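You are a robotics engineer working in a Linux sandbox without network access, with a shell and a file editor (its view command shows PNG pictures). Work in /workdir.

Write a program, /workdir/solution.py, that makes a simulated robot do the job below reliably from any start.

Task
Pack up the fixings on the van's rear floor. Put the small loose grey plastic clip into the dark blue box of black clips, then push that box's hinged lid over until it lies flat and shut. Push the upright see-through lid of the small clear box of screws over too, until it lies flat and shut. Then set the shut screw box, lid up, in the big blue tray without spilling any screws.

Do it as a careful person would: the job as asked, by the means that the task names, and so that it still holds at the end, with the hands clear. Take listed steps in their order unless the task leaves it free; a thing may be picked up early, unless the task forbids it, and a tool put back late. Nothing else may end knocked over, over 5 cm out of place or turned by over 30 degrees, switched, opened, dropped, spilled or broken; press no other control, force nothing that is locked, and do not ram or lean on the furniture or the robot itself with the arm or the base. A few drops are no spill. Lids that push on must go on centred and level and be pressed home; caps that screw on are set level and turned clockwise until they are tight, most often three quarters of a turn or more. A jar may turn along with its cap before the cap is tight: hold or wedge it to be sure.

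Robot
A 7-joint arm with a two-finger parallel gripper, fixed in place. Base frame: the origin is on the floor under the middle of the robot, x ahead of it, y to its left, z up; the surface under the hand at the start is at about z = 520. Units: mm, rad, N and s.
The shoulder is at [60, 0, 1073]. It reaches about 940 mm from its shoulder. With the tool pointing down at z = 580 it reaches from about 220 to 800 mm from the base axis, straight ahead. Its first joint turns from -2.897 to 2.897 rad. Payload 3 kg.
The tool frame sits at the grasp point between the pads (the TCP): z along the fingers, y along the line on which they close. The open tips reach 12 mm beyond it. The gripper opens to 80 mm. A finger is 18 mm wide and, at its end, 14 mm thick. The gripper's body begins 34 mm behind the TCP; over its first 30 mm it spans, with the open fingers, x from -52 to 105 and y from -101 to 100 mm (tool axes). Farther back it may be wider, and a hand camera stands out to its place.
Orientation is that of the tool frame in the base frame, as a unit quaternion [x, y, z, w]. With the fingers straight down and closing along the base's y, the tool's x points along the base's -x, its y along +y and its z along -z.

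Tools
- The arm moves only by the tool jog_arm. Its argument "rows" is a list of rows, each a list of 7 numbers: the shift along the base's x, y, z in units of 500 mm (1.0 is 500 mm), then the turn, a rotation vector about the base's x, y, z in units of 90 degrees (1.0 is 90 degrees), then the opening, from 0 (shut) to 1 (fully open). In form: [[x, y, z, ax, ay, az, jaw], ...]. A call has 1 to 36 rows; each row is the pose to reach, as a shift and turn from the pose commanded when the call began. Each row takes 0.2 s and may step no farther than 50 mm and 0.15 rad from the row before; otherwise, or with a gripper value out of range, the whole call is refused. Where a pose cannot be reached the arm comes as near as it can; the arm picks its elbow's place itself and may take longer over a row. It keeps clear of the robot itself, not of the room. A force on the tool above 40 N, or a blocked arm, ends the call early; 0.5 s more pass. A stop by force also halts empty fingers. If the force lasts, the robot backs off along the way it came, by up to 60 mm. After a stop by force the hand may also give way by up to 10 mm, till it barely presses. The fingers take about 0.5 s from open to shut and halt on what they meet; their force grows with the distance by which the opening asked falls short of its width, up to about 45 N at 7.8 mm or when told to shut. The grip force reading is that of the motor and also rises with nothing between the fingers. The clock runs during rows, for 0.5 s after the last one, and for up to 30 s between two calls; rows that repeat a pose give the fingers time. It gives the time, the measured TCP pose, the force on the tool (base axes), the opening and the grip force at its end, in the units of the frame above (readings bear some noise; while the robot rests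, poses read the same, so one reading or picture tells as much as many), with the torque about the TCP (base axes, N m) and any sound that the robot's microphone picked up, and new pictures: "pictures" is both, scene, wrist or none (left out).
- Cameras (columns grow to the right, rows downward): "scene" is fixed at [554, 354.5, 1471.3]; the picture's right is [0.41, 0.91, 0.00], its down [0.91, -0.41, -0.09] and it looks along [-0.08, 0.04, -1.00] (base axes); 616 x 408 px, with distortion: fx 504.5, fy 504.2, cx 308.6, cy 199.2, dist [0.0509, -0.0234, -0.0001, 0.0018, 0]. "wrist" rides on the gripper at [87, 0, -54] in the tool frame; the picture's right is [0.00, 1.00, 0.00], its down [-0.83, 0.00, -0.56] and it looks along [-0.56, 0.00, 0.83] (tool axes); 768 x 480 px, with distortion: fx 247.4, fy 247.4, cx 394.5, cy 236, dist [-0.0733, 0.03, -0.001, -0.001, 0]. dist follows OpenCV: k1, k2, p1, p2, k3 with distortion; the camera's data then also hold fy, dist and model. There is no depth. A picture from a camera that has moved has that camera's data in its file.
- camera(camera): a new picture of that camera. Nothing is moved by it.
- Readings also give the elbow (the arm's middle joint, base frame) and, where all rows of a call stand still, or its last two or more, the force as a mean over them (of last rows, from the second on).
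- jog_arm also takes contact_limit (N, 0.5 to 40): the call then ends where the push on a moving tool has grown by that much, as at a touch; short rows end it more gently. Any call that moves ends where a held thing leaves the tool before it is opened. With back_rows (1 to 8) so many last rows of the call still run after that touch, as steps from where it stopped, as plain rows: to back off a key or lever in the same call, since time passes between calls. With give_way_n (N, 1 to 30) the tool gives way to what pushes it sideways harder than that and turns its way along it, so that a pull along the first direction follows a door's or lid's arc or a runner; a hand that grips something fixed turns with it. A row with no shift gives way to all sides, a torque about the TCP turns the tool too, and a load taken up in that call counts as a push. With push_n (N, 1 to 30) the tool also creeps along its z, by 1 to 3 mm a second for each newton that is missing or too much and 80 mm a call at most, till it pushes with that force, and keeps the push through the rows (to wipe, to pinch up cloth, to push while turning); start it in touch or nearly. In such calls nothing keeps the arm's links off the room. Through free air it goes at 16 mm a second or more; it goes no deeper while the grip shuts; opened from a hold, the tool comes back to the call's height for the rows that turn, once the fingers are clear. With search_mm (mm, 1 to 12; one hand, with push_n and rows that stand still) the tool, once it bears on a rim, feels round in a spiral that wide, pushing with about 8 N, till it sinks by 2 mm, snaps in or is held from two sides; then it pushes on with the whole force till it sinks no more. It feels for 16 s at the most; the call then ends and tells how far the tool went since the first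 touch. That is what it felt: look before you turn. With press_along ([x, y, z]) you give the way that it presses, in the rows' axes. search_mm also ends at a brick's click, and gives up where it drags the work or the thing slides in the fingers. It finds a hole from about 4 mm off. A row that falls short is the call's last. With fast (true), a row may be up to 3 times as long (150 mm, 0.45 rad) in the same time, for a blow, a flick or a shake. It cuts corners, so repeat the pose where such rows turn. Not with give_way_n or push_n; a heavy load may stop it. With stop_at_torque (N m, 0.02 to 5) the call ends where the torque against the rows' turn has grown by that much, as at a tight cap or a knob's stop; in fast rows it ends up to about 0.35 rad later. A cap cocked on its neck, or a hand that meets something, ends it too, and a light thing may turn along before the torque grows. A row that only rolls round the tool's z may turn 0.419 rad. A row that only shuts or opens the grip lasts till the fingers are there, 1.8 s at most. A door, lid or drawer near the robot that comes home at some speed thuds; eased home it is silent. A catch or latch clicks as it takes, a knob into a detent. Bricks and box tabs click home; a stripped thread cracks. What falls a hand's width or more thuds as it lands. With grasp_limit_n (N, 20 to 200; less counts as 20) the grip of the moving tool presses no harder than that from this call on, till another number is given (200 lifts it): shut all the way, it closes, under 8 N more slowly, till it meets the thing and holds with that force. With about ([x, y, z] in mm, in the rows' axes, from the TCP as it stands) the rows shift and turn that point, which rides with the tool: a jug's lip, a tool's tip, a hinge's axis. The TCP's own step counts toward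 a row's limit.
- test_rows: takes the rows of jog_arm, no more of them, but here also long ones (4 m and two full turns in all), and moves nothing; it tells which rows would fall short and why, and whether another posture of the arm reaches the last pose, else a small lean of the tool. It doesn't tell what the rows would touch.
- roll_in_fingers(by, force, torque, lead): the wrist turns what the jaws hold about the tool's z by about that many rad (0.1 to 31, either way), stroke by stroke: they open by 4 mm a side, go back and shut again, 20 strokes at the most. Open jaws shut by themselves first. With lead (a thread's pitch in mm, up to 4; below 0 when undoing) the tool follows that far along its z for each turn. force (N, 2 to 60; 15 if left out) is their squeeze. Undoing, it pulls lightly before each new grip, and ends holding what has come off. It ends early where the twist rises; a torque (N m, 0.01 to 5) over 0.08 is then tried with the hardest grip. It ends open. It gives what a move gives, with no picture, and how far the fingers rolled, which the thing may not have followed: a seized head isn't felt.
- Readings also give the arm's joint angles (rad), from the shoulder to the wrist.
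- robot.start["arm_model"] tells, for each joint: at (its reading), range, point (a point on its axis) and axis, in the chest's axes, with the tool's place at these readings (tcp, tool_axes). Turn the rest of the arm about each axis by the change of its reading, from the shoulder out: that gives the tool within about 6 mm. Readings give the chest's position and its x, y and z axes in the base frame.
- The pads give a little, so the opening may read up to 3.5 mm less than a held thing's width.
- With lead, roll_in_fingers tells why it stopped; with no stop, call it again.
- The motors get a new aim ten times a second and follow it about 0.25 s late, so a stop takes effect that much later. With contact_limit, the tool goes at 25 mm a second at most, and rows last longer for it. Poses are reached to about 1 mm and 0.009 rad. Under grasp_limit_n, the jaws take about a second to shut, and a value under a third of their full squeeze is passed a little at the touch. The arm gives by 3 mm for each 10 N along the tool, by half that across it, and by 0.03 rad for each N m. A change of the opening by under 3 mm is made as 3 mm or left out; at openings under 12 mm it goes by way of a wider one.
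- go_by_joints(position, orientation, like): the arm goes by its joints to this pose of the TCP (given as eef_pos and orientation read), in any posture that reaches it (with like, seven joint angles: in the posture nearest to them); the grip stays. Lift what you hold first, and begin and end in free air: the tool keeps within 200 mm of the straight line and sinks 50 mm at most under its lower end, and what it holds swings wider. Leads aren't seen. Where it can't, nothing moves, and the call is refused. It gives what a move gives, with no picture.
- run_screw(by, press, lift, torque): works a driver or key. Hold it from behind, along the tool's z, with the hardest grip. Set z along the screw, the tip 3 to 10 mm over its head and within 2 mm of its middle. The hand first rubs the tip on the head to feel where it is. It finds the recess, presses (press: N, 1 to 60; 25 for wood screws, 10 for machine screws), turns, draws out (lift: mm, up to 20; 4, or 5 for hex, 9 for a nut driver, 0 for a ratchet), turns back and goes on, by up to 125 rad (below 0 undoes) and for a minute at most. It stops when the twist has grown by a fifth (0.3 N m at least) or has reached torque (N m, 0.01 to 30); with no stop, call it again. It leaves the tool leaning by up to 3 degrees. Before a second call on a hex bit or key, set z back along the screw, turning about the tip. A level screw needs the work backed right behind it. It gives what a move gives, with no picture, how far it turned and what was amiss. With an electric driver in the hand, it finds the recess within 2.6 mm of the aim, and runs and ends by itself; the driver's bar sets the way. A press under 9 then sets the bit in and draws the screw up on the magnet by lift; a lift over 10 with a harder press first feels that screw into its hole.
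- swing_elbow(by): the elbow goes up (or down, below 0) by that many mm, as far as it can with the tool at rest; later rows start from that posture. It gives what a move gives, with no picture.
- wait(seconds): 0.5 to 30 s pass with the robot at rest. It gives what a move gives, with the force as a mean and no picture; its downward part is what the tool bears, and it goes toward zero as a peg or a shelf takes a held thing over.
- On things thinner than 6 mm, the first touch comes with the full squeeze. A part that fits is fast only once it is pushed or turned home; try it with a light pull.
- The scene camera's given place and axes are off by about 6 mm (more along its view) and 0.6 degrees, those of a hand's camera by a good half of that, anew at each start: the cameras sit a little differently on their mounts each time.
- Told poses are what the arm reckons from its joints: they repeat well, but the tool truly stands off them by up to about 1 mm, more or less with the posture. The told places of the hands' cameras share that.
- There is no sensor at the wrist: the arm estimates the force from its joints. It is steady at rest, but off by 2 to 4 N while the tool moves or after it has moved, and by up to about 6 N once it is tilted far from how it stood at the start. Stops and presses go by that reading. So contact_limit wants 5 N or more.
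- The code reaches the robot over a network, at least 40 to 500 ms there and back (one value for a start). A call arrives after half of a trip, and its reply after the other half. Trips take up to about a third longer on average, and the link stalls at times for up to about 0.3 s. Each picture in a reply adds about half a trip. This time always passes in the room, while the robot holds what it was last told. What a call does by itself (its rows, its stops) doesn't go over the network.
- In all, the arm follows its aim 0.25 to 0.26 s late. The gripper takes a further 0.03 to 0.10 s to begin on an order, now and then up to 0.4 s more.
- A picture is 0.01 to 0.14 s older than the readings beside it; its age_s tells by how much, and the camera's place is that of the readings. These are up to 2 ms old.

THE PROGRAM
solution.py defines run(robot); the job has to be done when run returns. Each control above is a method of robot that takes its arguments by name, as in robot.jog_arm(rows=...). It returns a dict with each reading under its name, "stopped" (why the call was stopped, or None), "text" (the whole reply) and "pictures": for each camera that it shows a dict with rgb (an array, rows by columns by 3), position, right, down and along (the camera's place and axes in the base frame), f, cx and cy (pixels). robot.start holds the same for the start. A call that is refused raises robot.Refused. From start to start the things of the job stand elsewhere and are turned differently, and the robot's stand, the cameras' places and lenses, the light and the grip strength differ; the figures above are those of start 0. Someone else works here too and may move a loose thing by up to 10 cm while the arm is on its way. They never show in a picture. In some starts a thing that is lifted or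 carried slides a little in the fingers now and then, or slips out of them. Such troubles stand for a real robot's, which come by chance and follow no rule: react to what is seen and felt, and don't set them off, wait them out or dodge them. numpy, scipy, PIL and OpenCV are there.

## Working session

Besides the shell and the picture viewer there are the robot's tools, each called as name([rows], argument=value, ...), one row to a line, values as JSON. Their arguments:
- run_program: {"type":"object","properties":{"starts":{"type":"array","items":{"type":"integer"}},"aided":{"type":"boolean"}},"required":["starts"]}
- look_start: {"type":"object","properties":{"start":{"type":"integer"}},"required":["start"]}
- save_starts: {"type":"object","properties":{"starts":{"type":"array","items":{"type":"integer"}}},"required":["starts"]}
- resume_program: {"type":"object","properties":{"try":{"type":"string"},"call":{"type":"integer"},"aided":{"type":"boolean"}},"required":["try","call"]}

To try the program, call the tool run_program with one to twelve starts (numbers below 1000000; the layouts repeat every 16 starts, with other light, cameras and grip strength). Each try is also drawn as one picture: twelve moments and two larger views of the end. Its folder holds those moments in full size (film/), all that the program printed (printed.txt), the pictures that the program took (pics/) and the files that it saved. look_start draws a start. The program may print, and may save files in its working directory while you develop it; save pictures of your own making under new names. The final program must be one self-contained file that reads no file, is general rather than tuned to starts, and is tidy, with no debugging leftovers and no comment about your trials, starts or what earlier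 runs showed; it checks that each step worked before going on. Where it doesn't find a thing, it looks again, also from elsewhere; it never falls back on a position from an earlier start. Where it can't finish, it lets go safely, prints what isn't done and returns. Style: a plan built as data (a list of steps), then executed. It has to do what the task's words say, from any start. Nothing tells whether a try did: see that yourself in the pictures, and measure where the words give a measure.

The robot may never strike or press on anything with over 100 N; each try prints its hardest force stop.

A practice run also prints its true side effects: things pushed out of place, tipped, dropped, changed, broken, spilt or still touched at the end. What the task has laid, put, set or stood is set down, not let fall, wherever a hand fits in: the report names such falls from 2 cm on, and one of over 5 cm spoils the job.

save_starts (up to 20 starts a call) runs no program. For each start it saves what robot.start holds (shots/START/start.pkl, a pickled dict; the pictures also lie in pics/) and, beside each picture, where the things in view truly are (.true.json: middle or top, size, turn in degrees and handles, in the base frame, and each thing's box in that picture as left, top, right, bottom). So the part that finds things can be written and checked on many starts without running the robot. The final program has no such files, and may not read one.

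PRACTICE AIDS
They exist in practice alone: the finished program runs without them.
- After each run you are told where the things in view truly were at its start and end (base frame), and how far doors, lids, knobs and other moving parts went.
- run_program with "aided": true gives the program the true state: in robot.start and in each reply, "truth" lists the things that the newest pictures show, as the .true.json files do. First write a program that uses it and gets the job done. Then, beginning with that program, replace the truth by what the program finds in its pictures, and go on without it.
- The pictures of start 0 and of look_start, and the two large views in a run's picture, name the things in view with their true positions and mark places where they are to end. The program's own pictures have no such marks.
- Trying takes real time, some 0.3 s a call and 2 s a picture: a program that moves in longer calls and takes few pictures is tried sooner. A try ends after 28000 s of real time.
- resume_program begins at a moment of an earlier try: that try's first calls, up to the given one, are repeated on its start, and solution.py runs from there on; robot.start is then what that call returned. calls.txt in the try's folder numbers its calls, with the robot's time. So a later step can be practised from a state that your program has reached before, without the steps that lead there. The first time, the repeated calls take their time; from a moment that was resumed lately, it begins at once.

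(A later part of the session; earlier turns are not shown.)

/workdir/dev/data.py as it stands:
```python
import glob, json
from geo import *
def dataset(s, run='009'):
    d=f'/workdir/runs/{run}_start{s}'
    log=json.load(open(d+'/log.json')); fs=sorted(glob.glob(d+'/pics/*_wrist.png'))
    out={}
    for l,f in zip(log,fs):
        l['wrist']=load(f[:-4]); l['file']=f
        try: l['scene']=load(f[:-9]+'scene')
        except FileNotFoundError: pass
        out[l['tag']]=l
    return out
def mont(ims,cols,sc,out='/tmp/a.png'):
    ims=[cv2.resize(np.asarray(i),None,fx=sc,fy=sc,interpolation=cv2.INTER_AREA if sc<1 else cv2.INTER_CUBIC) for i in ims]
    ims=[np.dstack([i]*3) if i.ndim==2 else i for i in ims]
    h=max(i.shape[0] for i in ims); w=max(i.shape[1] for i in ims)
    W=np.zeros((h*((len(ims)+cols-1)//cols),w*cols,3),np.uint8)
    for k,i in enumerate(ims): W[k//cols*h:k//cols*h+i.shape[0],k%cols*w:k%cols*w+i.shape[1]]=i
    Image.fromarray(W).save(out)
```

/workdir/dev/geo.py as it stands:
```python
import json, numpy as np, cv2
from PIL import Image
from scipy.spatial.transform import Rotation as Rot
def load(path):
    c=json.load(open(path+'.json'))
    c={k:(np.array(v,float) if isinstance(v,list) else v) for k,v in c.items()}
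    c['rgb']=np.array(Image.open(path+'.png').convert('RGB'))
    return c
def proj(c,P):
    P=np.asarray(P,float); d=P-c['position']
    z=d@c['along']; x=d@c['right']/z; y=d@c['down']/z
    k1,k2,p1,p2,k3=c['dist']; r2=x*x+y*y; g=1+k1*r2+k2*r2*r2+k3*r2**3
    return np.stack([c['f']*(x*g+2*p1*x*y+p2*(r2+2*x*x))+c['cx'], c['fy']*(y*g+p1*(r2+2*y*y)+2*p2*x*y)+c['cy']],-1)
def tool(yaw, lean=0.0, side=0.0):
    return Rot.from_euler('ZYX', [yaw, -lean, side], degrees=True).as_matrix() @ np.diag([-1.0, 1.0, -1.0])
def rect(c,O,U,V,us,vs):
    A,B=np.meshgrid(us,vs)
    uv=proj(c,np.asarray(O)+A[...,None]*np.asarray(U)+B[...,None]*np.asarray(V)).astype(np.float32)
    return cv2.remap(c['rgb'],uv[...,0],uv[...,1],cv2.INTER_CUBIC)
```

View /tmp/a.png

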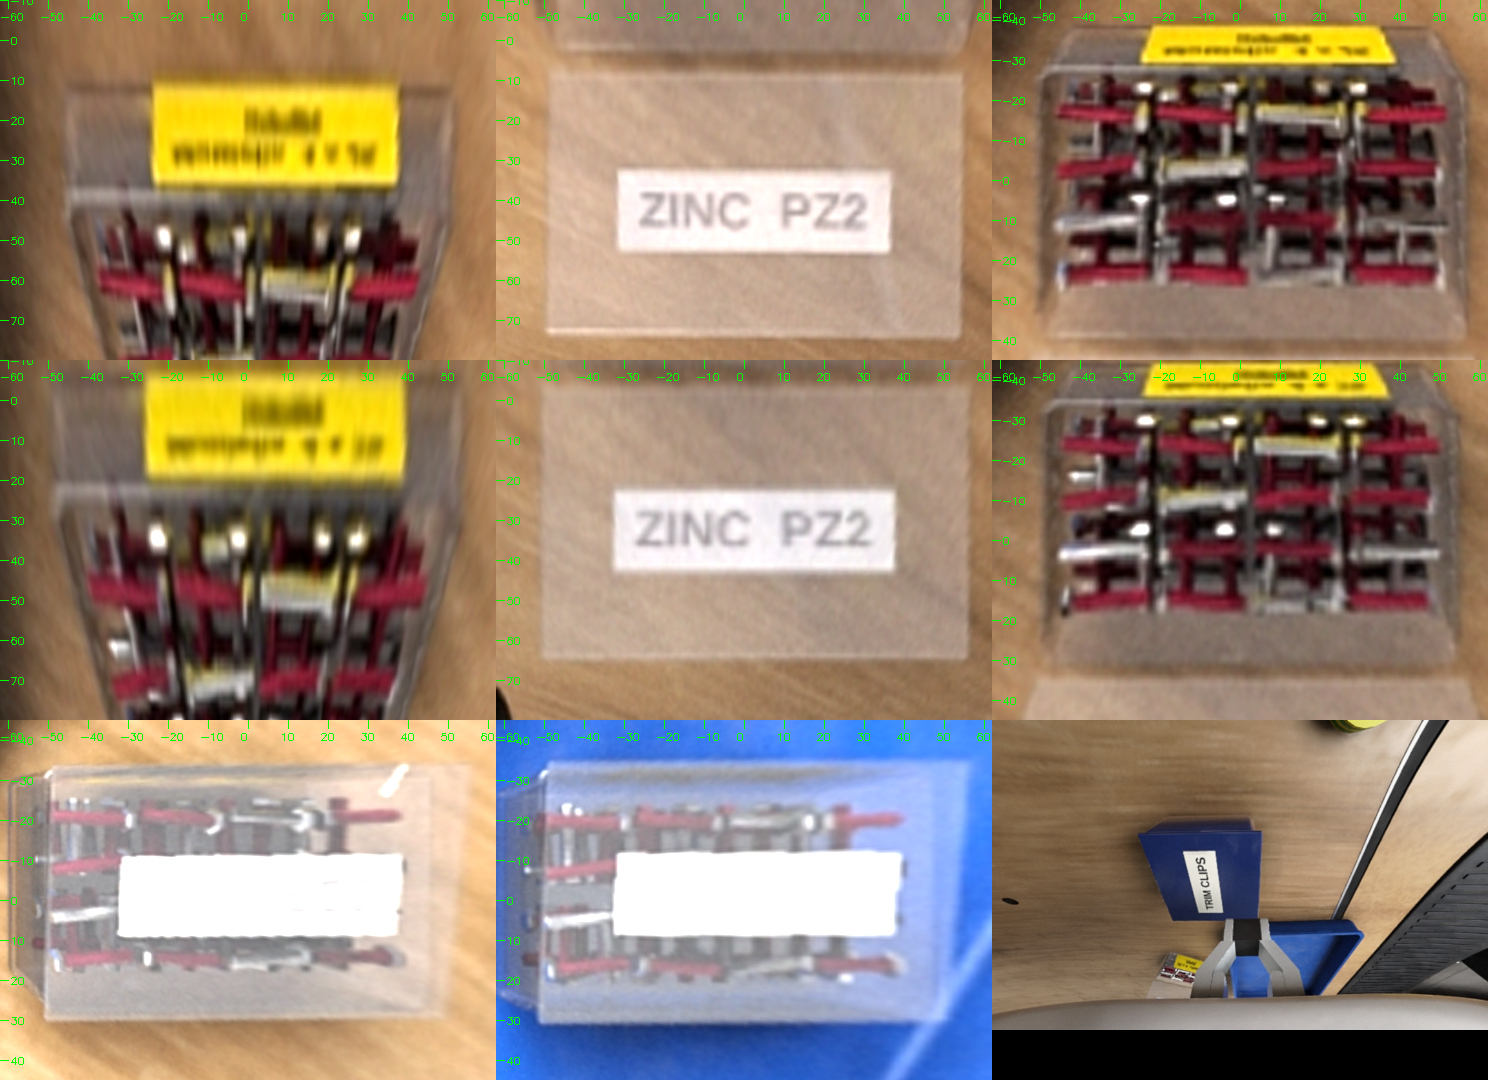

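```bash
cd /workdir/dev; cat > p0_head.py <<'E'
"""Pack up the fixings on the van's floor.

The things are found by fitting their known shapes to pictures of the wrist camera. Each
move near them is chosen among many candidates by the arm's reach and the hand's clearance.
Units are mm, degrees and N, in the base frame unless said otherwise.
"""
import itertools
from collections import namedtuple

import cv2
import numpy as np
from scipy.ndimage import map_coordinates
from scipy.optimize import least_squares
from scipy.spatial.transform import Rotation

FLOOR = 520.0
UP = np.array([0.0, 0.0, 1.0])


class Failed(Exception):
    """A step cannot be done."""


def heading(yaw):
    """The level unit vector that points this way."""
    return np.array([np.cos(np.radians(yaw)), np.sin(np.radians(yaw)), 0.0])


def wrap(angle):
    return (angle + 180.0) % 360.0 - 180.0


def turned(yaw, lean=(0.0, 0.0)):
    """The turn by yaw about the vertical, followed by a swing of 'down' toward lean."""
    angle = np.radians(np.hypot(*lean))
    x, y = np.array([lean[1], -lean[0]]) / max(np.hypot(*lean), 1e-9)
    cross = np.array([[0, 0, y], [0, 0, -x], [-y, x, 0]])
    swing = np.eye(3) + np.sin(angle) * cross + (1 - np.cos(angle)) * cross @ cross
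    return swing @ np.column_stack([heading(yaw), heading(yaw + 90), UP])


def yaw_and_lean(axes):
    """The inverse of turned."""
    down = -axes[:, 2]
    size = np.hypot(*down[:2])
    lean = down[:2] / max(size, 1e-9) * np.degrees(np.arctan2(size, -down[2]))
    level = turned(0, lean).T @ axes
    return np.degrees(np.arctan2(level[1, 0], level[0, 0])), lean


def corners(xs, ys, zs):
    return np.array(list(itertools.product(xs, ys, zs)), float)


def rounded(length, width, radius, z):
    """Points round a level rectangle with rounded corners."""
    return np.array([heading(a) * radius + [sx * (length / 2 - radius), sy * (width / 2 - radius), z]
                     for sx, sy, first in ((1, 1, 0), (-1, 1, 90), (-1, -1, 180), (1, -1, 270))
                     for a in range(first, first + 91, 30)])


E
cat > p1_things.py <<'E'
# ---------------------------------------------------------------- the things

Part = namedtuple('Part', 'points colour on_lid')    # a convex piece with a visible outline
Solid = namedtuple('Solid', 'centre axes half')      # a block that the hand must keep off
LID = 6


class Thing:
    """A thing of known shape. Its own x runs along the hinge, its y toward the hinge.

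    state: x, y, z of the middle of its foot, yaw, lean (2) and the lid's angle.
    """

    def __init__(self, name, size, parts=(), hinge=None, lid_length=0.0):
        self.name, self.size, self.parts = name, np.array(size, float), parts
        self.hinge, self.lid_length = hinge, lid_length
        self.state = None

    def frame(self, on_lid=False, state=None):
        """Axes and origin of the body, or of the lid, which lies along -y from its hinge."""
        state = self.state if state is None else state
        axes, origin = turned(state[3], state[4:6]), state[:3]
        if not on_lid:
            return axes, origin
        c, s = np.cos(np.radians(state[LID])), np.sin(np.radians(state[LID]))
        return axes @ [[1, 0, 0], [0, c, s], [0, -s, c]], origin + axes @ self.hinge

    def to_base(self, points, on_lid=False, state=None):
        axes, origin = self.frame(on_lid, state)
        return np.asarray(points, float) @ axes.T + origin

    def to_own(self, points):
        axes, origin = self.frame()
        return (points - origin) @ axes

    def body(self):
        return Solid(self.to_base(UP * self.size[2] / 2), self.frame()[0], self.size / 2)

    def lid(self, state=None):
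        return Solid(self.to_base([0, -self.lid_length / 2, 0.7], True, state), self.frame(True, state)[0],
                     np.array([self.size[0] / 2, self.lid_length / 2, 1.5]))

    def walls(self, thickness, floor):
        """The body as an open container: four walls and a floor."""
        x, y, z = self.size / 2
        t = thickness / 2
        blocks = [((s * (x - t), 0, z), (t, y, z)) for s in (-1, 1)]
        blocks += [((0, s * (y - t), z), (x, t, z)) for s in (-1, 1)]
        blocks += [((0, 0, floor / 2), (x, y, floor / 2))]
        return [Solid(self.to_base(c), self.frame()[0], np.array(h)) for c, h in blocks]


def make_tray():
    shell = np.vstack([rounded(300, 200, 14, 28), rounded(288, 188, 12, 1)])
    return Thing('tray', (300, 200, 30), [Part(shell, 'blue', False)])


def make_clip_box():
    shell = np.vstack([rounded(100, 90, 8, 45.5), rounded(99, 89, 8, 1)])
    lid = corners((-50, 50), (-92, 0), (0, 2.5))
    return Thing('clip box', (100, 90, 46), [Part(shell, 'blue', False), Part(lid, 'blue', True)],
                 hinge=np.array([0, 45.7, 47.2]), lid_length=93.0)


def make_screw_box():
    front_label = corners((-26, 36), (-33.3,), (3, 27))
    lid_label = corners((-35, 35), (-44, -24), (1.5,))
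    return Thing('screw box', (104, 66, 30), [Part(front_label, 'yellow', False), Part(lid_label, 'white', True)],
                 hinge=np.array([0, 34.3, 31.0]), lid_length=67.5)


E
cat > p2_vision.py <<'E'
# ---------------------------------------------------------------- pictures

class View:
    """A picture with its camera. mount: shift and turn by which the camera sits off its told place."""

    def __init__(self, picture, mount=np.zeros(6), opening=None):
        self.camera, self.mount = picture, mount
        self.told_axes = np.column_stack([picture['right'], picture['down'], picture['along']])
        self.rgb = cv2.GaussianBlur(picture['rgb'].astype(np.float32), (0, 0), 0.7)
        self.usable = np.ones(self.rgb.shape[:2], np.uint8)
        if opening is not None:
            self.hide_hand(opening)
        self.balance_on_wood()
        r, g, b = np.moveaxis(self.rgb, 2, 0)
        self.warmth = (r - b) / (r + b + 6)
        self.contrast = {'blue': b - r, 'yellow': g - b, 'white': self.rgb.min(axis=2)}
        self.masks = {'blue': (self.warmth < -0.2) & (b > 1.3 * g),
                      'yellow': (g - b > 0.45 * (g + b)) & (g > 0.68 * r) & (r > 0.9 * g) & (g > 45),
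                      'red': (g < 0.55 * r) & (b > 0.95 * g) & (r > 1.5 * b) & (r > 35)}

    def hide_hand(self, opening):
        for finger in finger_corners(opening):
            pixels = self.pixels((finger - CAMERA_PLACE) @ CAMERA_AXES)
            cv2.fillConvexPoly(self.usable, cv2.convexHull(pixels.astype(np.int32)), 0)
        self.usable[int(0.86 * len(self.usable)):] = 0
        self.usable = cv2.erode(self.usable, np.ones((21, 21), np.uint8))

    def balance_on_wood(self):
        r, g, b = np.moveaxis(self.rgb, 2, 0)
        wood = (self.usable > 0) & (r > 1.35 * b) & (r < 3.2 * b) & (g > 1.15 * b) & (r > 1.12 * g) & (g > 45)
        if wood.mean() > 0.03:
            gain = WOOD / np.median(self.rgb[wood] / g[wood, None], axis=0)
            self.rgb *= np.clip(gain, 0.85, 1.18).astype(np.float32)

    def frame(self, mount=None):
        mount = self.mount if mount is None else mount
        axes = self.told_axes @ Rotation.from_rotvec(mount[3:], degrees=True).as_matrix()
        return axes, self.camera['position'] + self.told_axes @ mount[:3]

    def local(self, points, mount=None):
        axes, place = self.frame(mount)
        return (points - place) @ axes

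    def pixels(self, local):
        camera = self.camera
        x, y = np.moveaxis(np.clip(local[..., :2] / np.maximum(local[..., 2:], 1.0), -2.5, 2.5), -1, 0)
        k1, k2, p1, p2, k3 = camera.get('dist', np.zeros(5))
        r2 = x * x + y * y
        bulge = 1 + r2 * (k1 + r2 * (k2 + r2 * k3))
        u = x * bulge + 2 * p1 * x * y + p2 * (r2 + 2 * x * x)
        v = y * bulge + 2 * p2 * x * y + p1 * (r2 + 2 * y * y)
        pixels = np.stack([camera['f'] * u + camera['cx'], camera.get('fy', camera['f']) * v + camera['cy']], -1)
        return np.where((local[..., 2:] > 1.0) & (r2[..., None] < 4.5), pixels, -1000.0)

    def project(self, points, mount=None):
        return self.pixels(self.local(points, mount))

    def cast(self, pixels, z):
        """Where the rays through these pixels meet the level z."""
        camera = self.camera
        matrix = np.array([[camera['f'], 0, camera['cx']], [0, camera.get('fy', camera['f']), camera['cy']], [0, 0, 1]])
        flat = cv2.undistortPoints(np.asarray(pixels, float).reshape(-1, 1, 2), matrix,
                                   np.asarray(camera.get('dist', np.zeros(5)), float))[:, 0]
        axes, place = self.frame()
        rays = np.column_stack([flat, np.ones(len(flat))]) @ axes.T
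        return place + rays * (z - place[2]) / np.minimum(rays[:, 2:], -0.05)

    def sample(self, image, pixels):
        return map_coordinates(image.astype(np.float32, copy=False), [pixels[..., 1], pixels[..., 0]], order=1)

    def from_above(self, images, centre, radius, cell):
        """The images as seen on a level square round centre, and the points of its cells."""
        steps = np.arange(-radius, radius + cell / 2, cell)
        grid = np.dstack([*np.meshgrid(steps, steps), np.zeros((len(steps),) * 2)]) + centre
        pixels = self.project(grid).astype(np.float32)
        return [cv2.remap(image.astype(np.float32), pixels, None, cv2.INTER_LINEAR) for image in images], grid

    def hull(self, points):
        """Those of the points that lie on their outline in this view, in order; None if any is behind."""
        local = self.local(points)
        if local[:, 2].min() < 5:
            return None
        return cv2.convexHull((local[:, :2] / local[:, 2:]).astype(np.float32), returnPoints=False)[:, 0]

    def silhouette(self, bodies, grow=0):
        mask = np.zeros(self.usable.shape, np.uint8)
        for points in bodies:
            order = self.hull(points)
            if order is not None:
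                ring = points[order]
                rim = self.local(np.linspace(ring, np.roll(ring, -1, 0), 4, endpoint=False, axis=1).reshape(-1, 3))
                rim[:, 2] = np.maximum(rim[:, 2], np.linalg.norm(rim[:, :2], axis=1) / 2.1)
                cv2.fillPoly(mask, [np.round(self.pixels(rim) * 8).astype(np.int32)], 1, shift=3)
        return cv2.dilate(mask, np.ones((2 * grow + 1,) * 2, np.uint8)) > 0


WOOD = np.array([1.36, 1.0, 0.66])
Marks = namedtuple('Marks', 'view part points pixels normals tried')


def outline_marks(view, thing, state, part, search):
    """Where the picture shows the part's outline, within search pixels of where it is expected."""
    order = view.hull(thing.to_base(part.points, part.on_lid, state))
    if order is None:
        return None
    ring = part.points[order]
    points, ahead = [], []
    for a, b in zip(ring, np.roll(ring, -1, 0)):
        length = np.linalg.norm(b - a)
        along = np.arange(2.5, length - 2.4, 4.0)[:, None]
        points.append(a + (b - a) * along / length)
        ahead.append(a + (b - a) * (along + 0.5) / length)
    points, ahead = np.vstack(points), np.vstack(ahead)
    pixels = view.project(thing.to_base(points, part.on_lid, state))
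    way = view.project(thing.to_base(ahead, part.on_lid, state)) - pixels
    normals = way[:, ::-1] * [1, -1] / np.maximum(np.linalg.norm(way, axis=1, keepdims=True), 1e-9)

    others = [thing.to_base(p.points, p.on_lid, state) for p in thing.parts if p is not part and p.colour == part.colour]
    offsets = np.arange(-search - 2, search + 2.1, 0.5)
    lines = pixels[:, None] + normals[:, None] * offsets[:, None]
    shown = view.sample(view.usable, lines).min(axis=1) > 0.99
    shown &= view.sample(view.silhouette(others, grow=2), pixels) < 0.01
    if shown.sum() < 6:
        return None
    points, pixels, normals, lines = points[shown], pixels[shown], normals[shown], lines[shown]

    profile = view.sample(view.contrast[part.colour], lines)
    drop = sum(profile[:, 4 - k:-4 - k] - profile[:, 4 + k:len(offsets) - 4 + k] for k in (1, 2, 3)) / 3
    rows, best = np.arange(len(drop)), np.clip(drop.argmax(axis=1), 1, drop.shape[1] - 2)
    before, peak, after = (drop[rows, best + k] for k in (-1, 0, 1))
    shift = offsets[best + 4] + 0.25 * (before - after) / np.minimum(before - 2 * peak + after, -1e-6)
    found = (peak >= np.maximum(before, after)) & (peak > max(8.0, 0.25 * np.percentile(peak, 80)))
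    if part.colour == 'blue':
        found &= (profile[rows, best] > 0) & (profile[rows, best + 8] < 0)
    return Marks(view, part, points[found], (pixels + normals * shift[:, None])[found], normals[found], len(rows))


def fit(thing, guess, views, spread, fit_mount=False):
    """Fit the thing's outlines to the views; spread says how far each number of the guess may be off.

    Returns the state, the camera's mount, and for each part the share of its outline that fits.
    """
    spread = np.r_[spread, np.array([4, 4, 4, 0.5, 0.5, 0.5]) * fit_mount]
    prior = np.r_[guess, np.zeros(6) if fit_mount else views[0].mount]
    free = spread > 0

    def unpack(scaled):
        values = prior.copy()
        values[free] += scaled * spread[free]
        return values[:7], values[7:]

    def misfit(marks, scaled):
        state, mount = unpack(scaled)
        placed = thing.to_base(marks.points, marks.part.on_lid, state)
        return ((marks.view.project(placed, mount if fit_mount else None) - marks.pixels) * marks.normals).sum(axis=1)

    scaled, found = np.zeros(free.sum()), []
    for search in (16, 10, 6, 3, 3):
        state, mount = unpack(scaled)
        for view in views if fit_mount else ():
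            view.mount = mount
        found = [outline_marks(view, thing, state, part, search) for view in views for part in thing.parts]
        found = [marks for marks in found if marks]
        if not found:
            break
        scaled = least_squares(lambda s: np.concatenate([misfit(marks, s) for marks in found] + [0.7 * s]),
                               scaled, loss='cauchy', f_scale=search / 4, max_nfev=12).x
    support = []
    for part in thing.parts:
        own = [marks for marks in found if marks.part is part]
        fitting = sum((np.abs(misfit(marks, scaled)) < 1.5).sum() for marks in own)
        support.append(fitting / max(sum(marks.tried for marks in own), 24))
    return (*unpack(scaled), support)


E
cat > p3_hand.py <<'E'
CAMERA_PLACE = np.array([87.0, 0.0, -54.0])
CAMERA_AXES = np.array([[0, -0.826, -0.563], [1, 0, 0], [0, -0.563, 0.826]])
def finger_corners(opening):
    return [corners((-10, 10), (s * (opening / 2 + a), s * (opening / 2 + b)), zs)
            for s in (-1, 1) for a, b, zs in ((0, 15, (-12, 12.5)), (4, 27, (-36, -10)))]
E
cat > lib.py <<'E'
import re
src=''.join(open('/workdir/dev/'+f).read() for f in sorted(__import__('os').listdir('/workdir/dev')) if re.match(r'p\d_.*\.py',f))
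exec(compile(src,'solution','exec'))
E
cat > t_cal.py <<'E'
from data import dataset
from lib import *
import time,pickle
np.set_printoptions(precision=2,suppress=True,linewidth=160)
def tstate(l,n):
    t=l['truth'][n]; lid=l['truth'].get(n+' lid',{}).get('now',0)
    return np.array([*t['centre'][:2],520,t['yaw'],0,0,lid],float)
if __name__=='__main__':
  M={}
  for s in range(16,26):
    D=dataset(s); tr=make_tray(); g=tstate(D['trayA'],'bonded parts tray')
    for tags in (('trayA','trayB','trayC','survey'),('trayA','trayB'),('trayA','trayC')):
        t0=time.time()
        V=[View(D[t]['wrist'],opening=80) for t in tags]
        st,m,sup=fit(tr,g,V,[30,30,0,5,0,0,0],True)
        print(s,len(tags),(st-g)[[0,1,3]],m,np.array(sup),round(time.time()-t0,1))
        M.setdefault(s,m)
  pickle.dump(M,open('mounts.pkl','wb'))
E
python3 t_cal.py
```

```text
16 4 [1.62 0.33 1.84] [-2.8  -4.96 12.57  0.22  1.34 -1.3 ] [0.9] 0.3
16 2 [1.6  0.27 0.02] [ 2.66 -2.36 13.32  0.74 -0.05 -0.07] [0.99] 0.2
16 2 [ 3.54  0.52 -0.03] [-1.42 -3.71 13.79  0.28  0.3   0.24] [0.98] 0.2
17 4 [1.96 0.07 2.01] [-5.39  0.14 11.01  0.29  1.37 -1.58] [0.91] 0.3
17 2 [ 1.94  0.01 -0.09] [-0.21  3.04 11.84  0.86 -0.11 -0.06] [0.99] 0.1
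17 2 [ 3.42 -0.82 -0.09] [-4.45  1.47 12.19  0.38  0.32  0.25] [0.98] 0.1
18 4 [1.09 0.72 1.96] [ 0.03  2.2   9.59  0.4   0.93 -1.56] [0.89] 0.3
18 2 [1.09 0.63 0.1 ] [ 5.62  4.78 10.34  0.89 -0.5  -0.33] [0.98] 0.1
18 2 [2.88 0.95 0.14] [ 0.93  2.98 10.69  0.37 -0.02 -0.04] [0.97] 0.1
19 4 [ 1.2  -0.69  1.81] [-1.1  -2.88  6.28  0.2   0.89 -1.01] [0.89] 0.3
19 2 [ 1.09 -0.77  0.46] [ 4.77 -0.47  6.91  0.68 -0.35 -0.26] [0.98] 0.1
19 2 [ 2.91 -0.6   0.44] [-0.12 -2.37  7.23  0.15  0.12  0.08] [0.97] 0.1
20 4 [-0.75  0.53  1.94] [-5.54  2.7  11.87  0.5   1.12 -1.91] [0.9] 0.3
20 2 [-0.69  0.49 -0.42] [ 0.57  5.44 12.7   1.07 -0.57 -0.23] [0.97] 0.1
20 2 [ 0.94  0.81 -0.28] [-4.27  3.75 12.9   0.57 -0.02  0.  ] [0.97] 0.1
21 4 [-0.04 -0.02  1.74] [-3.28 -0.57  6.02  0.6   0.83 -1.36] [0.89] 0.3
21 2 [-0.06 -0.07  0.11] [ 1.87  2.2   6.74  1.14 -0.44 -0.27] [0.98] 0.1
21 2 [1.95 0.25 0.06] [-2.66  0.42  7.25  0.61 -0.02  0.05] [0.97] 0.1
22 4 [-0.56  1.69  1.96] [-2.52 -2.6   6.25  0.21  1.33 -1.85] [0.91] 0.3
22 2 [-0.51  1.56 -0.31] [ 5.01 -0.26  7.04  0.69 -0.48 -0.36] [0.99] 0.1
22 2 [ 1.63  1.65 -0.33] [ 0.41 -1.66  7.44  0.21 -0.09 -0.06] [0.97] 0.1
23 4 [-0.66 -1.11  2.05] [-3.44 -0.84 11.69  0.46  0.92 -2.12] [0.91] 0.3
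23 2 [-0.65 -1.12 -0.36] [ 1.55  1.68 12.43  0.97 -0.65 -0.28] [0.98] 0.1
23 2 [ 1.   -0.64 -0.28] [-2.33  0.12 12.58  0.46 -0.22 -0.1 ] [0.97] 0.1
24 4 [-0.67 -0.23  1.87] [-0.18  1.46 12.25  0.26  1.35 -1.69] [0.91] 0.3
24 2 [-0.72 -0.3  -0.25] [ 5.71  4.04 12.98  0.75 -0.22 -0.23] [0.98] 0.1
24 2 [ 0.65 -0.25 -0.27] [ 2.06  1.58 12.97  0.17  0.11  0.04] [0.98] 0.1
25 4 [ 0.21 -0.69  1.89] [-2.61 -0.21 10.57  0.59  1.06 -1.34] [0.91] 0.3
25 2 [ 0.21 -0.75  0.22] [ 2.31  2.15 11.25  1.05 -0.22 -0.2 ] [0.98] 0.1
25 2 [ 1.77 -0.46  0.16] [-1.76  0.4  11.37  0.55  0.18  0.14] [0.97] 0.1
```

```bash
cd /workdir; ls; ls dev runs; cat dev/lib.py; cat dev/p0_head.py dev/p1_things.py
```

```text
dev
pics
runs
shots
solution.py
start0
t_list.py
dev:
data.py
feas.py
geo.py
head.py
head2.py
lib.py
mont.py
mounts.pkl
p0_head.py
p1_things.py
p2_vision.py
p3_hand.py
t_cal.py

runs:
002_start1
003_start0
004_start0
005_start0
006_start4
007_start4
008_start4
009_start16
009_start17
009_start18
009_start19
009_start20
009_start21
009_start22
009_start23
009_start24
009_start25
import re
src=''.join(open('/workdir/dev/'+f).read() for f in sorted(__import__('os').listdir('/workdir/dev')) if re.match(r'p\d_.*\.py',f))
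exec(compile(src,'solution','exec'))
"""Pack up the fixings on the van's floor.

The things are found by fitting their known shapes to pictures of the wrist camera. Each
move near them is chosen among many candidates by the arm's reach and the hand's clearance.
Units are mm, degrees and N, in the base frame unless said otherwise.
"""
import itertools
from collections import namedtuple

import cv2
import numpy as np
from scipy.ndimage import map_coordinates
from scipy.optimize import least_squares
from scipy.spatial.transform import Rotation

FLOOR = 520.0
UP = np.array([0.0, 0.0, 1.0])


class Failed(Exception):
    """A step cannot be done."""


def heading(yaw):
    """The level unit vector that points this way."""
    return np.array([np.cos(np.radians(yaw)), np.sin(np.radians(yaw)), 0.0])


def wrap(angle):
    return (angle + 180.0) % 360.0 - 180.0


def turned(yaw, lean=(0.0, 0.0)):
    """The turn by yaw about the vertical, followed by a swing of 'down' toward lean."""
    angle = np.radians(np.hypot(*lean))
    x, y = np.array([lean[1], -lean[0]]) / max(np.hypot(*lean), 1e-9)
    cross = np.array([[0, 0, y], [0, 0, -x], [-y, x, 0]])
    swing = np.eye(3) + np.sin(angle) * cross + (1 - np.cos(angle)) * cross @ cross
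    return swing @ np.column_stack([heading(yaw), heading(yaw + 90), UP])


def yaw_and_lean(axes):
    """The inverse of turned."""
    down = -axes[:, 2]
    size = np.hypot(*down[:2])
    lean = down[:2] / max(size, 1e-9) * np.degrees(np.arctan2(size, -down[2]))
    level = turned(0, lean).T @ axes
    return np.degrees(np.arctan2(level[1, 0], level[0, 0])), lean


def corners(xs, ys, zs):
    return np.array(list(itertools.product(xs, ys, zs)), float)


def rounded(length, width, radius, z):
    """Points round a level rectangle with rounded corners."""
    return np.array([heading(a) * radius + [sx * (length / 2 - radius), sy * (width / 2 - radius), z]
                     for sx, sy, first in ((1, 1, 0), (-1, 1, 90), (-1, -1, 180), (1, -1, 270))
                     for a in range(first, first + 91, 30)])


# ---------------------------------------------------------------- the things

Part = namedtuple('Part', 'points colour on_lid')    # a convex piece with a visible outline
Solid = namedtuple('Solid', 'centre axes half')      # a block that the hand must keep off
LID = 6


class Thing:
    """A thing of known shape. Its own x runs along the hinge, its y toward the hinge.

    state: x, y, z of the middle of its foot, yaw, lean (2) and the lid's angle.
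    """

    def __init__(self, name, size, parts=(), hinge=None, lid_length=0.0):
        self.name, self.size, self.parts = name, np.array(size, float), parts
        self.hinge, self.lid_length = hinge, lid_length
        self.state = None

    def frame(self, on_lid=False, state=None):
        """Axes and origin of the body, or of the lid, which lies along -y from its hinge."""
        state = self.state if state is None else state
        axes, origin = turned(state[3], state[4:6]), state[:3]
        if not on_lid:
            return axes, origin
        c, s = np.cos(np.radians(state[LID])), np.sin(np.radians(state[LID]))
        return axes @ [[1, 0, 0], [0, c, s], [0, -s, c]], origin + axes @ self.hinge

    def to_base(self, points, on_lid=False, state=None):
        axes, origin = self.frame(on_lid, state)
        return np.asarray(points, float) @ axes.T + origin

    def to_own(self, points):
        axes, origin = self.frame()
        return (points - origin) @ axes

    def body(self):
        return Solid(self.to_base(UP * self.size[2] / 2), self.frame()[0], self.size / 2)

    def lid(self, state=None):
        return Solid(self.to_base([0, -self.lid_length / 2, 0.7], True, state), self.frame(True, state)[0],
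                     np.array([self.size[0] / 2, self.lid_length / 2, 1.5]))

    def walls(self, thickness, floor):
        """The body as an open container: four walls and a floor."""
        x, y, z = self.size / 2
        t = thickness / 2
        blocks = [((s * (x - t), 0, z), (t, y, z)) for s in (-1, 1)]
        blocks += [((0, s * (y - t), z), (x, t, z)) for s in (-1, 1)]
        blocks += [((0, 0, floor / 2), (x, y, floor / 2))]
        return [Solid(self.to_base(c), self.frame()[0], np.array(h)) for c, h in blocks]


def make_tray():
    shell = np.vstack([rounded(300, 200, 14, 28), rounded(288, 188, 12, 1)])
    return Thing('tray', (300, 200, 30), [Part(shell, 'blue', False)])


def make_clip_box():
    shell = np.vstack([rounded(100, 90, 8, 45.5), rounded(99, 89, 8, 1)])
    lid = corners((-50, 50), (-92, 0), (0, 2.5))
    return Thing('clip box', (100, 90, 46), [Part(shell, 'blue', False), Part(lid, 'blue', True)],
                 hinge=np.array([0, 45.7, 47.2]), lid_length=93.0)


def make_screw_box():
    front_label = corners((-26, 36), (-33.3,), (3, 27))
    lid_label = corners((-35, 35), (-44, -24), (1.5,))
    return Thing('screw box', (104, 66, 30), [Part(front_label, 'yellow', False), Part(lid_label, 'white', True)],
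                 hinge=np.array([0, 34.3, 31.0]), lid_length=67.5)
```

```bash
cd /workdir; cat dev/p2_vision.py dev/p3_hand.py dev/t_cal.py dev/data.py dev/geo.py
```

```text
# ---------------------------------------------------------------- pictures

class View:
    """A picture with its camera. mount: shift and turn by which the camera sits off its told place."""

    def __init__(self, picture, mount=np.zeros(6), opening=None):
        self.camera, self.mount = picture, mount
        self.told_axes = np.column_stack([picture['right'], picture['down'], picture['along']])
        self.rgb = cv2.GaussianBlur(picture['rgb'].astype(np.float32), (0, 0), 0.7)
        self.usable = np.ones(self.rgb.shape[:2], np.uint8)
        if opening is not None:
            self.hide_hand(opening)
        self.balance_on_wood()
        r, g, b = np.moveaxis(self.rgb, 2, 0)
        self.warmth = (r - b) / (r + b + 6)
        self.contrast = {'blue': b - r, 'yellow': g - b, 'white': self.rgb.min(axis=2)}
        self.masks = {'blue': (self.warmth < -0.2) & (b > 1.3 * g),
                      'yellow': (g - b > 0.45 * (g + b)) & (g > 0.68 * r) & (r > 0.9 * g) & (g > 45),
                      'red': (g < 0.55 * r) & (b > 0.95 * g) & (r > 1.5 * b) & (r > 35)}

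    def hide_hand(self, opening):
        for finger in finger_corners(opening):
            pixels = self.pixels((finger - CAMERA_PLACE) @ CAMERA_AXES)
            cv2.fillConvexPoly(self.usable, cv2.convexHull(pixels.astype(np.int32)), 0)
        self.usable[int(0.86 * len(self.usable)):] = 0
        self.usable = cv2.erode(self.usable, np.ones((21, 21), np.uint8))

    def balance_on_wood(self):
        r, g, b = np.moveaxis(self.rgb, 2, 0)
        wood = (self.usable > 0) & (r > 1.35 * b) & (r < 3.2 * b) & (g > 1.15 * b) & (r > 1.12 * g) & (g > 45)
        if wood.mean() > 0.03:
            gain = WOOD / np.median(self.rgb[wood] / g[wood, None], axis=0)
            self.rgb *= np.clip(gain, 0.85, 1.18).astype(np.float32)

    def frame(self, mount=None):
        mount = self.mount if mount is None else mount
        axes = self.told_axes @ Rotation.from_rotvec(mount[3:], degrees=True).as_matrix()
        return axes, self.camera['position'] + self.told_axes @ mount[:3]

    def local(self, points, mount=None):
        axes, place = self.frame(mount)
        return (points - place) @ axes

    def pixels(self, local):
        camera = self.camera
        x, y = np.moveaxis(np.clip(local[..., :2] / np.maximum(local[..., 2:], 1.0), -2.5, 2.5), -1, 0)
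        k1, k2, p1, p2, k3 = camera.get('dist', np.zeros(5))
        r2 = x * x + y * y
        bulge = 1 + r2 * (k1 + r2 * (k2 + r2 * k3))
        u = x * bulge + 2 * p1 * x * y + p2 * (r2 + 2 * x * x)
        v = y * bulge + 2 * p2 * x * y + p1 * (r2 + 2 * y * y)
        pixels = np.stack([camera['f'] * u + camera['cx'], camera.get('fy', camera['f']) * v + camera['cy']], -1)
        return np.where((local[..., 2:] > 1.0) & (r2[..., None] < 4.5), pixels, -1000.0)

    def project(self, points, mount=None):
        return self.pixels(self.local(points, mount))

    def cast(self, pixels, z):
        """Where the rays through these pixels meet the level z."""
        camera = self.camera
        matrix = np.array([[camera['f'], 0, camera['cx']], [0, camera.get('fy', camera['f']), camera['cy']], [0, 0, 1]])
        flat = cv2.undistortPoints(np.asarray(pixels, float).reshape(-1, 1, 2), matrix,
                                   np.asarray(camera.get('dist', np.zeros(5)), float))[:, 0]
        axes, place = self.frame()
        rays = np.column_stack([flat, np.ones(len(flat))]) @ axes.T
        return place + rays * (z - place[2]) / np.minimum(rays[:, 2:], -0.05)

    def sample(self, image, pixels):
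        return map_coordinates(image.astype(np.float32, copy=False), [pixels[..., 1], pixels[..., 0]], order=1)

    def from_above(self, images, centre, radius, cell):
        """The images as seen on a level square round centre, and the points of its cells."""
        steps = np.arange(-radius, radius + cell / 2, cell)
        grid = np.dstack([*np.meshgrid(steps, steps), np.zeros((len(steps),) * 2)]) + centre
        pixels = self.project(grid).astype(np.float32)
        return [cv2.remap(image.astype(np.float32), pixels, None, cv2.INTER_LINEAR) for image in images], grid

    def hull(self, points):
        """Those of the points that lie on their outline in this view, in order; None if any is behind."""
        local = self.local(points)
        if local[:, 2].min() < 5:
            return None
        return cv2.convexHull((local[:, :2] / local[:, 2:]).astype(np.float32), returnPoints=False)[:, 0]

    def silhouette(self, bodies, grow=0):
        mask = np.zeros(self.usable.shape, np.uint8)
        for points in bodies:
            order = self.hull(points)
            if order is not None:
                ring = points[order]
                rim = self.local(np.linspace(ring, np.roll(ring, -1, 0), 4, endpoint=False, axis=1).reshape(-1, 3))
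                rim[:, 2] = np.maximum(rim[:, 2], np.linalg.norm(rim[:, :2], axis=1) / 2.1)
                cv2.fillPoly(mask, [np.round(self.pixels(rim) * 8).astype(np.int32)], 1, shift=3)
        return cv2.dilate(mask, np.ones((2 * grow + 1,) * 2, np.uint8)) > 0


WOOD = np.array([1.36, 1.0, 0.66])
Marks = namedtuple('Marks', 'view part points pixels normals tried')


def outline_marks(view, thing, state, part, search):
    """Where the picture shows the part's outline, within search pixels of where it is expected."""
    order = view.hull(thing.to_base(part.points, part.on_lid, state))
    if order is None:
        return None
    ring = part.points[order]
    points, ahead = [], []
    for a, b in zip(ring, np.roll(ring, -1, 0)):
        length = np.linalg.norm(b - a)
        along = np.arange(2.5, length - 2.4, 4.0)[:, None]
        points.append(a + (b - a) * along / length)
        ahead.append(a + (b - a) * (along + 0.5) / length)
    points, ahead = np.vstack(points), np.vstack(ahead)
    pixels = view.project(thing.to_base(points, part.on_lid, state))
    way = view.project(thing.to_base(ahead, part.on_lid, state)) - pixels
    normals = way[:, ::-1] * [1, -1] / np.maximum(np.linalg.norm(way, axis=1, keepdims=True), 1e-9)

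    others = [thing.to_base(p.points, p.on_lid, state) for p in thing.parts if p is not part and p.colour == part.colour]
    offsets = np.arange(-search - 2, search + 2.1, 0.5)
    lines = pixels[:, None] + normals[:, None] * offsets[:, None]
    shown = view.sample(view.usable, lines).min(axis=1) > 0.99
    shown &= view.sample(view.silhouette(others, grow=2), pixels) < 0.01
    if shown.sum() < 6:
        return None
    points, pixels, normals, lines = points[shown], pixels[shown], normals[shown], lines[shown]

    profile = view.sample(view.contrast[part.colour], lines)
    drop = sum(profile[:, 4 - k:-4 - k] - profile[:, 4 + k:len(offsets) - 4 + k] for k in (1, 2, 3)) / 3
    rows, best = np.arange(len(drop)), np.clip(drop.argmax(axis=1), 1, drop.shape[1] - 2)
    before, peak, after = (drop[rows, best + k] for k in (-1, 0, 1))
    shift = offsets[best + 4] + 0.25 * (before - after) / np.minimum(before - 2 * peak + after, -1e-6)
    found = (peak >= np.maximum(before, after)) & (peak > max(8.0, 0.25 * np.percentile(peak, 80)))
    if part.colour == 'blue':
        found &= (profile[rows, best] > 0) & (profile[rows, best + 8] < 0)
    return Marks(view, part, points[found], (pixels + normals * shift[:, None])[found], normals[found], len(rows))


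def fit(thing, guess, views, spread, fit_mount=False):
    """Fit the thing's outlines to the views; spread says how far each number of the guess may be off.

    Returns the state, the camera's mount, and for each part the share of its outline that fits.
    """
    spread = np.r_[spread, np.array([4, 4, 4, 0.5, 0.5, 0.5]) * fit_mount]
    prior = np.r_[guess, np.zeros(6) if fit_mount else views[0].mount]
    free = spread > 0

    def unpack(scaled):
        values = prior.copy()
        values[free] += scaled * spread[free]
        return values[:7], values[7:]

    def misfit(marks, scaled):
        state, mount = unpack(scaled)
        placed = thing.to_base(marks.points, marks.part.on_lid, state)
        return ((marks.view.project(placed, mount if fit_mount else None) - marks.pixels) * marks.normals).sum(axis=1)

    scaled, found = np.zeros(free.sum()), []
    for search in (16, 10, 6, 3, 3):
        state, mount = unpack(scaled)
        for view in views if fit_mount else ():
            view.mount = mount
        found = [outline_marks(view, thing, state, part, search) for view in views for part in thing.parts]
        found = [marks for marks in found if marks]
        if not found:
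            break
        scaled = least_squares(lambda s: np.concatenate([misfit(marks, s) for marks in found] + [0.7 * s]),
                               scaled, loss='cauchy', f_scale=search / 4, max_nfev=12).x
    support = []
    for part in thing.parts:
        own = [marks for marks in found if marks.part is part]
        fitting = sum((np.abs(misfit(marks, scaled)) < 1.5).sum() for marks in own)
        support.append(fitting / max(sum(marks.tried for marks in own), 24))
    return (*unpack(scaled), support)


CAMERA_PLACE = np.array([87.0, 0.0, -54.0])
CAMERA_AXES = np.array([[0, -0.826, -0.563], [1, 0, 0], [0, -0.563, 0.826]])
def finger_corners(opening):
    return [corners((-10, 10), (s * (opening / 2 + a), s * (opening / 2 + b)), zs)
            for s in (-1, 1) for a, b, zs in ((0, 15, (-12, 12.5)), (4, 27, (-36, -10)))]
from data import dataset
from lib import *
import time,pickle
np.set_printoptions(precision=2,suppress=True,linewidth=160)
def tstate(l,n):
    t=l['truth'][n]; lid=l['truth'].get(n+' lid',{}).get('now',0)
    return np.array([*t['centre'][:2],520,t['yaw'],0,0,lid],float)
if __name__=='__main__':
  M={}
  for s in range(16,26):
    D=dataset(s); tr=make_tray(); g=tstate(D['trayA'],'bonded parts tray')
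    for tags in (('trayA','trayB','trayC','survey'),('trayA','trayB'),('trayA','trayC')):
        t0=time.time()
        V=[View(D[t]['wrist'],opening=80) for t in tags]
        st,m,sup=fit(tr,g,V,[30,30,0,5,0,0,0],True)
        print(s,len(tags),(st-g)[[0,1,3]],m,np.array(sup),round(time.time()-t0,1))
        M.setdefault(s,m)
  pickle.dump(M,open('mounts.pkl','wb'))
import glob, json
from geo import *
def dataset(s, run='009'):
    d=f'/workdir/runs/{run}_start{s}'
    log=json.load(open(d+'/log.json')); fs=sorted(glob.glob(d+'/pics/*_wrist.png'))
    out={}
    for l,f in zip(log,fs):
        l['wrist']=load(f[:-4]); l['file']=f
        try: l['scene']=load(f[:-9]+'scene')
        except FileNotFoundError: pass
        out[l['tag']]=l
    return out
def mont(ims,cols,sc,out='/tmp/a.png'):
    ims=[cv2.resize(np.asarray(i),None,fx=sc,fy=sc,interpolation=cv2.INTER_AREA if sc<1 else cv2.INTER_CUBIC) for i in ims]
    ims=[np.dstack([i]*3) if i.ndim==2 else i for i in ims]
    h=max(i.shape[0] for i in ims); w=max(i.shape[1] for i in ims)
    W=np.zeros((h*((len(ims)+cols-1)//cols),w*cols,3),np.uint8)
    for k,i in enumerate(ims): W[k//cols*h:k//cols*h+i.shape[0],k%cols*w:k%cols*w+i.shape[1]]=i
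    Image.fromarray(W).save(out)
import json, numpy as np, cv2
from PIL import Image
from scipy.spatial.transform import Rotation as Rot
def load(path):
    c=json.load(open(path+'.json'))
    c={k:(np.array(v,float) if isinstance(v,list) else v) for k,v in c.items()}
    c['rgb']=np.array(Image.open(path+'.png').convert('RGB'))
    return c
def proj(c,P):
    P=np.asarray(P,float); d=P-c['position']
    z=d@c['along']; x=d@c['right']/z; y=d@c['down']/z
    k1,k2,p1,p2,k3=c['dist']; r2=x*x+y*y; g=1+k1*r2+k2*r2*r2+k3*r2**3
    return np.stack([c['f']*(x*g+2*p1*x*y+p2*(r2+2*x*x))+c['cx'], c['fy']*(y*g+p1*(r2+2*y*y)+2*p2*x*y)+c['cy']],-1)
def tool(yaw, lean=0.0, side=0.0):
    return Rot.from_euler('ZYX', [yaw, -lean, side], degrees=True).as_matrix() @ np.diag([-1.0, 1.0, -1.0])
def rect(c,O,U,V,us,vs):
    A,B=np.meshgrid(us,vs)
    uv=proj(c,np.asarray(O)+A[...,None]*np.asarray(U)+B[...,None]*np.asarray(V)).astype(np.float32)
    return cv2.remap(c['rgb'],uv[...,0],uv[...,1],cv2.INTER_CUBIC)
```

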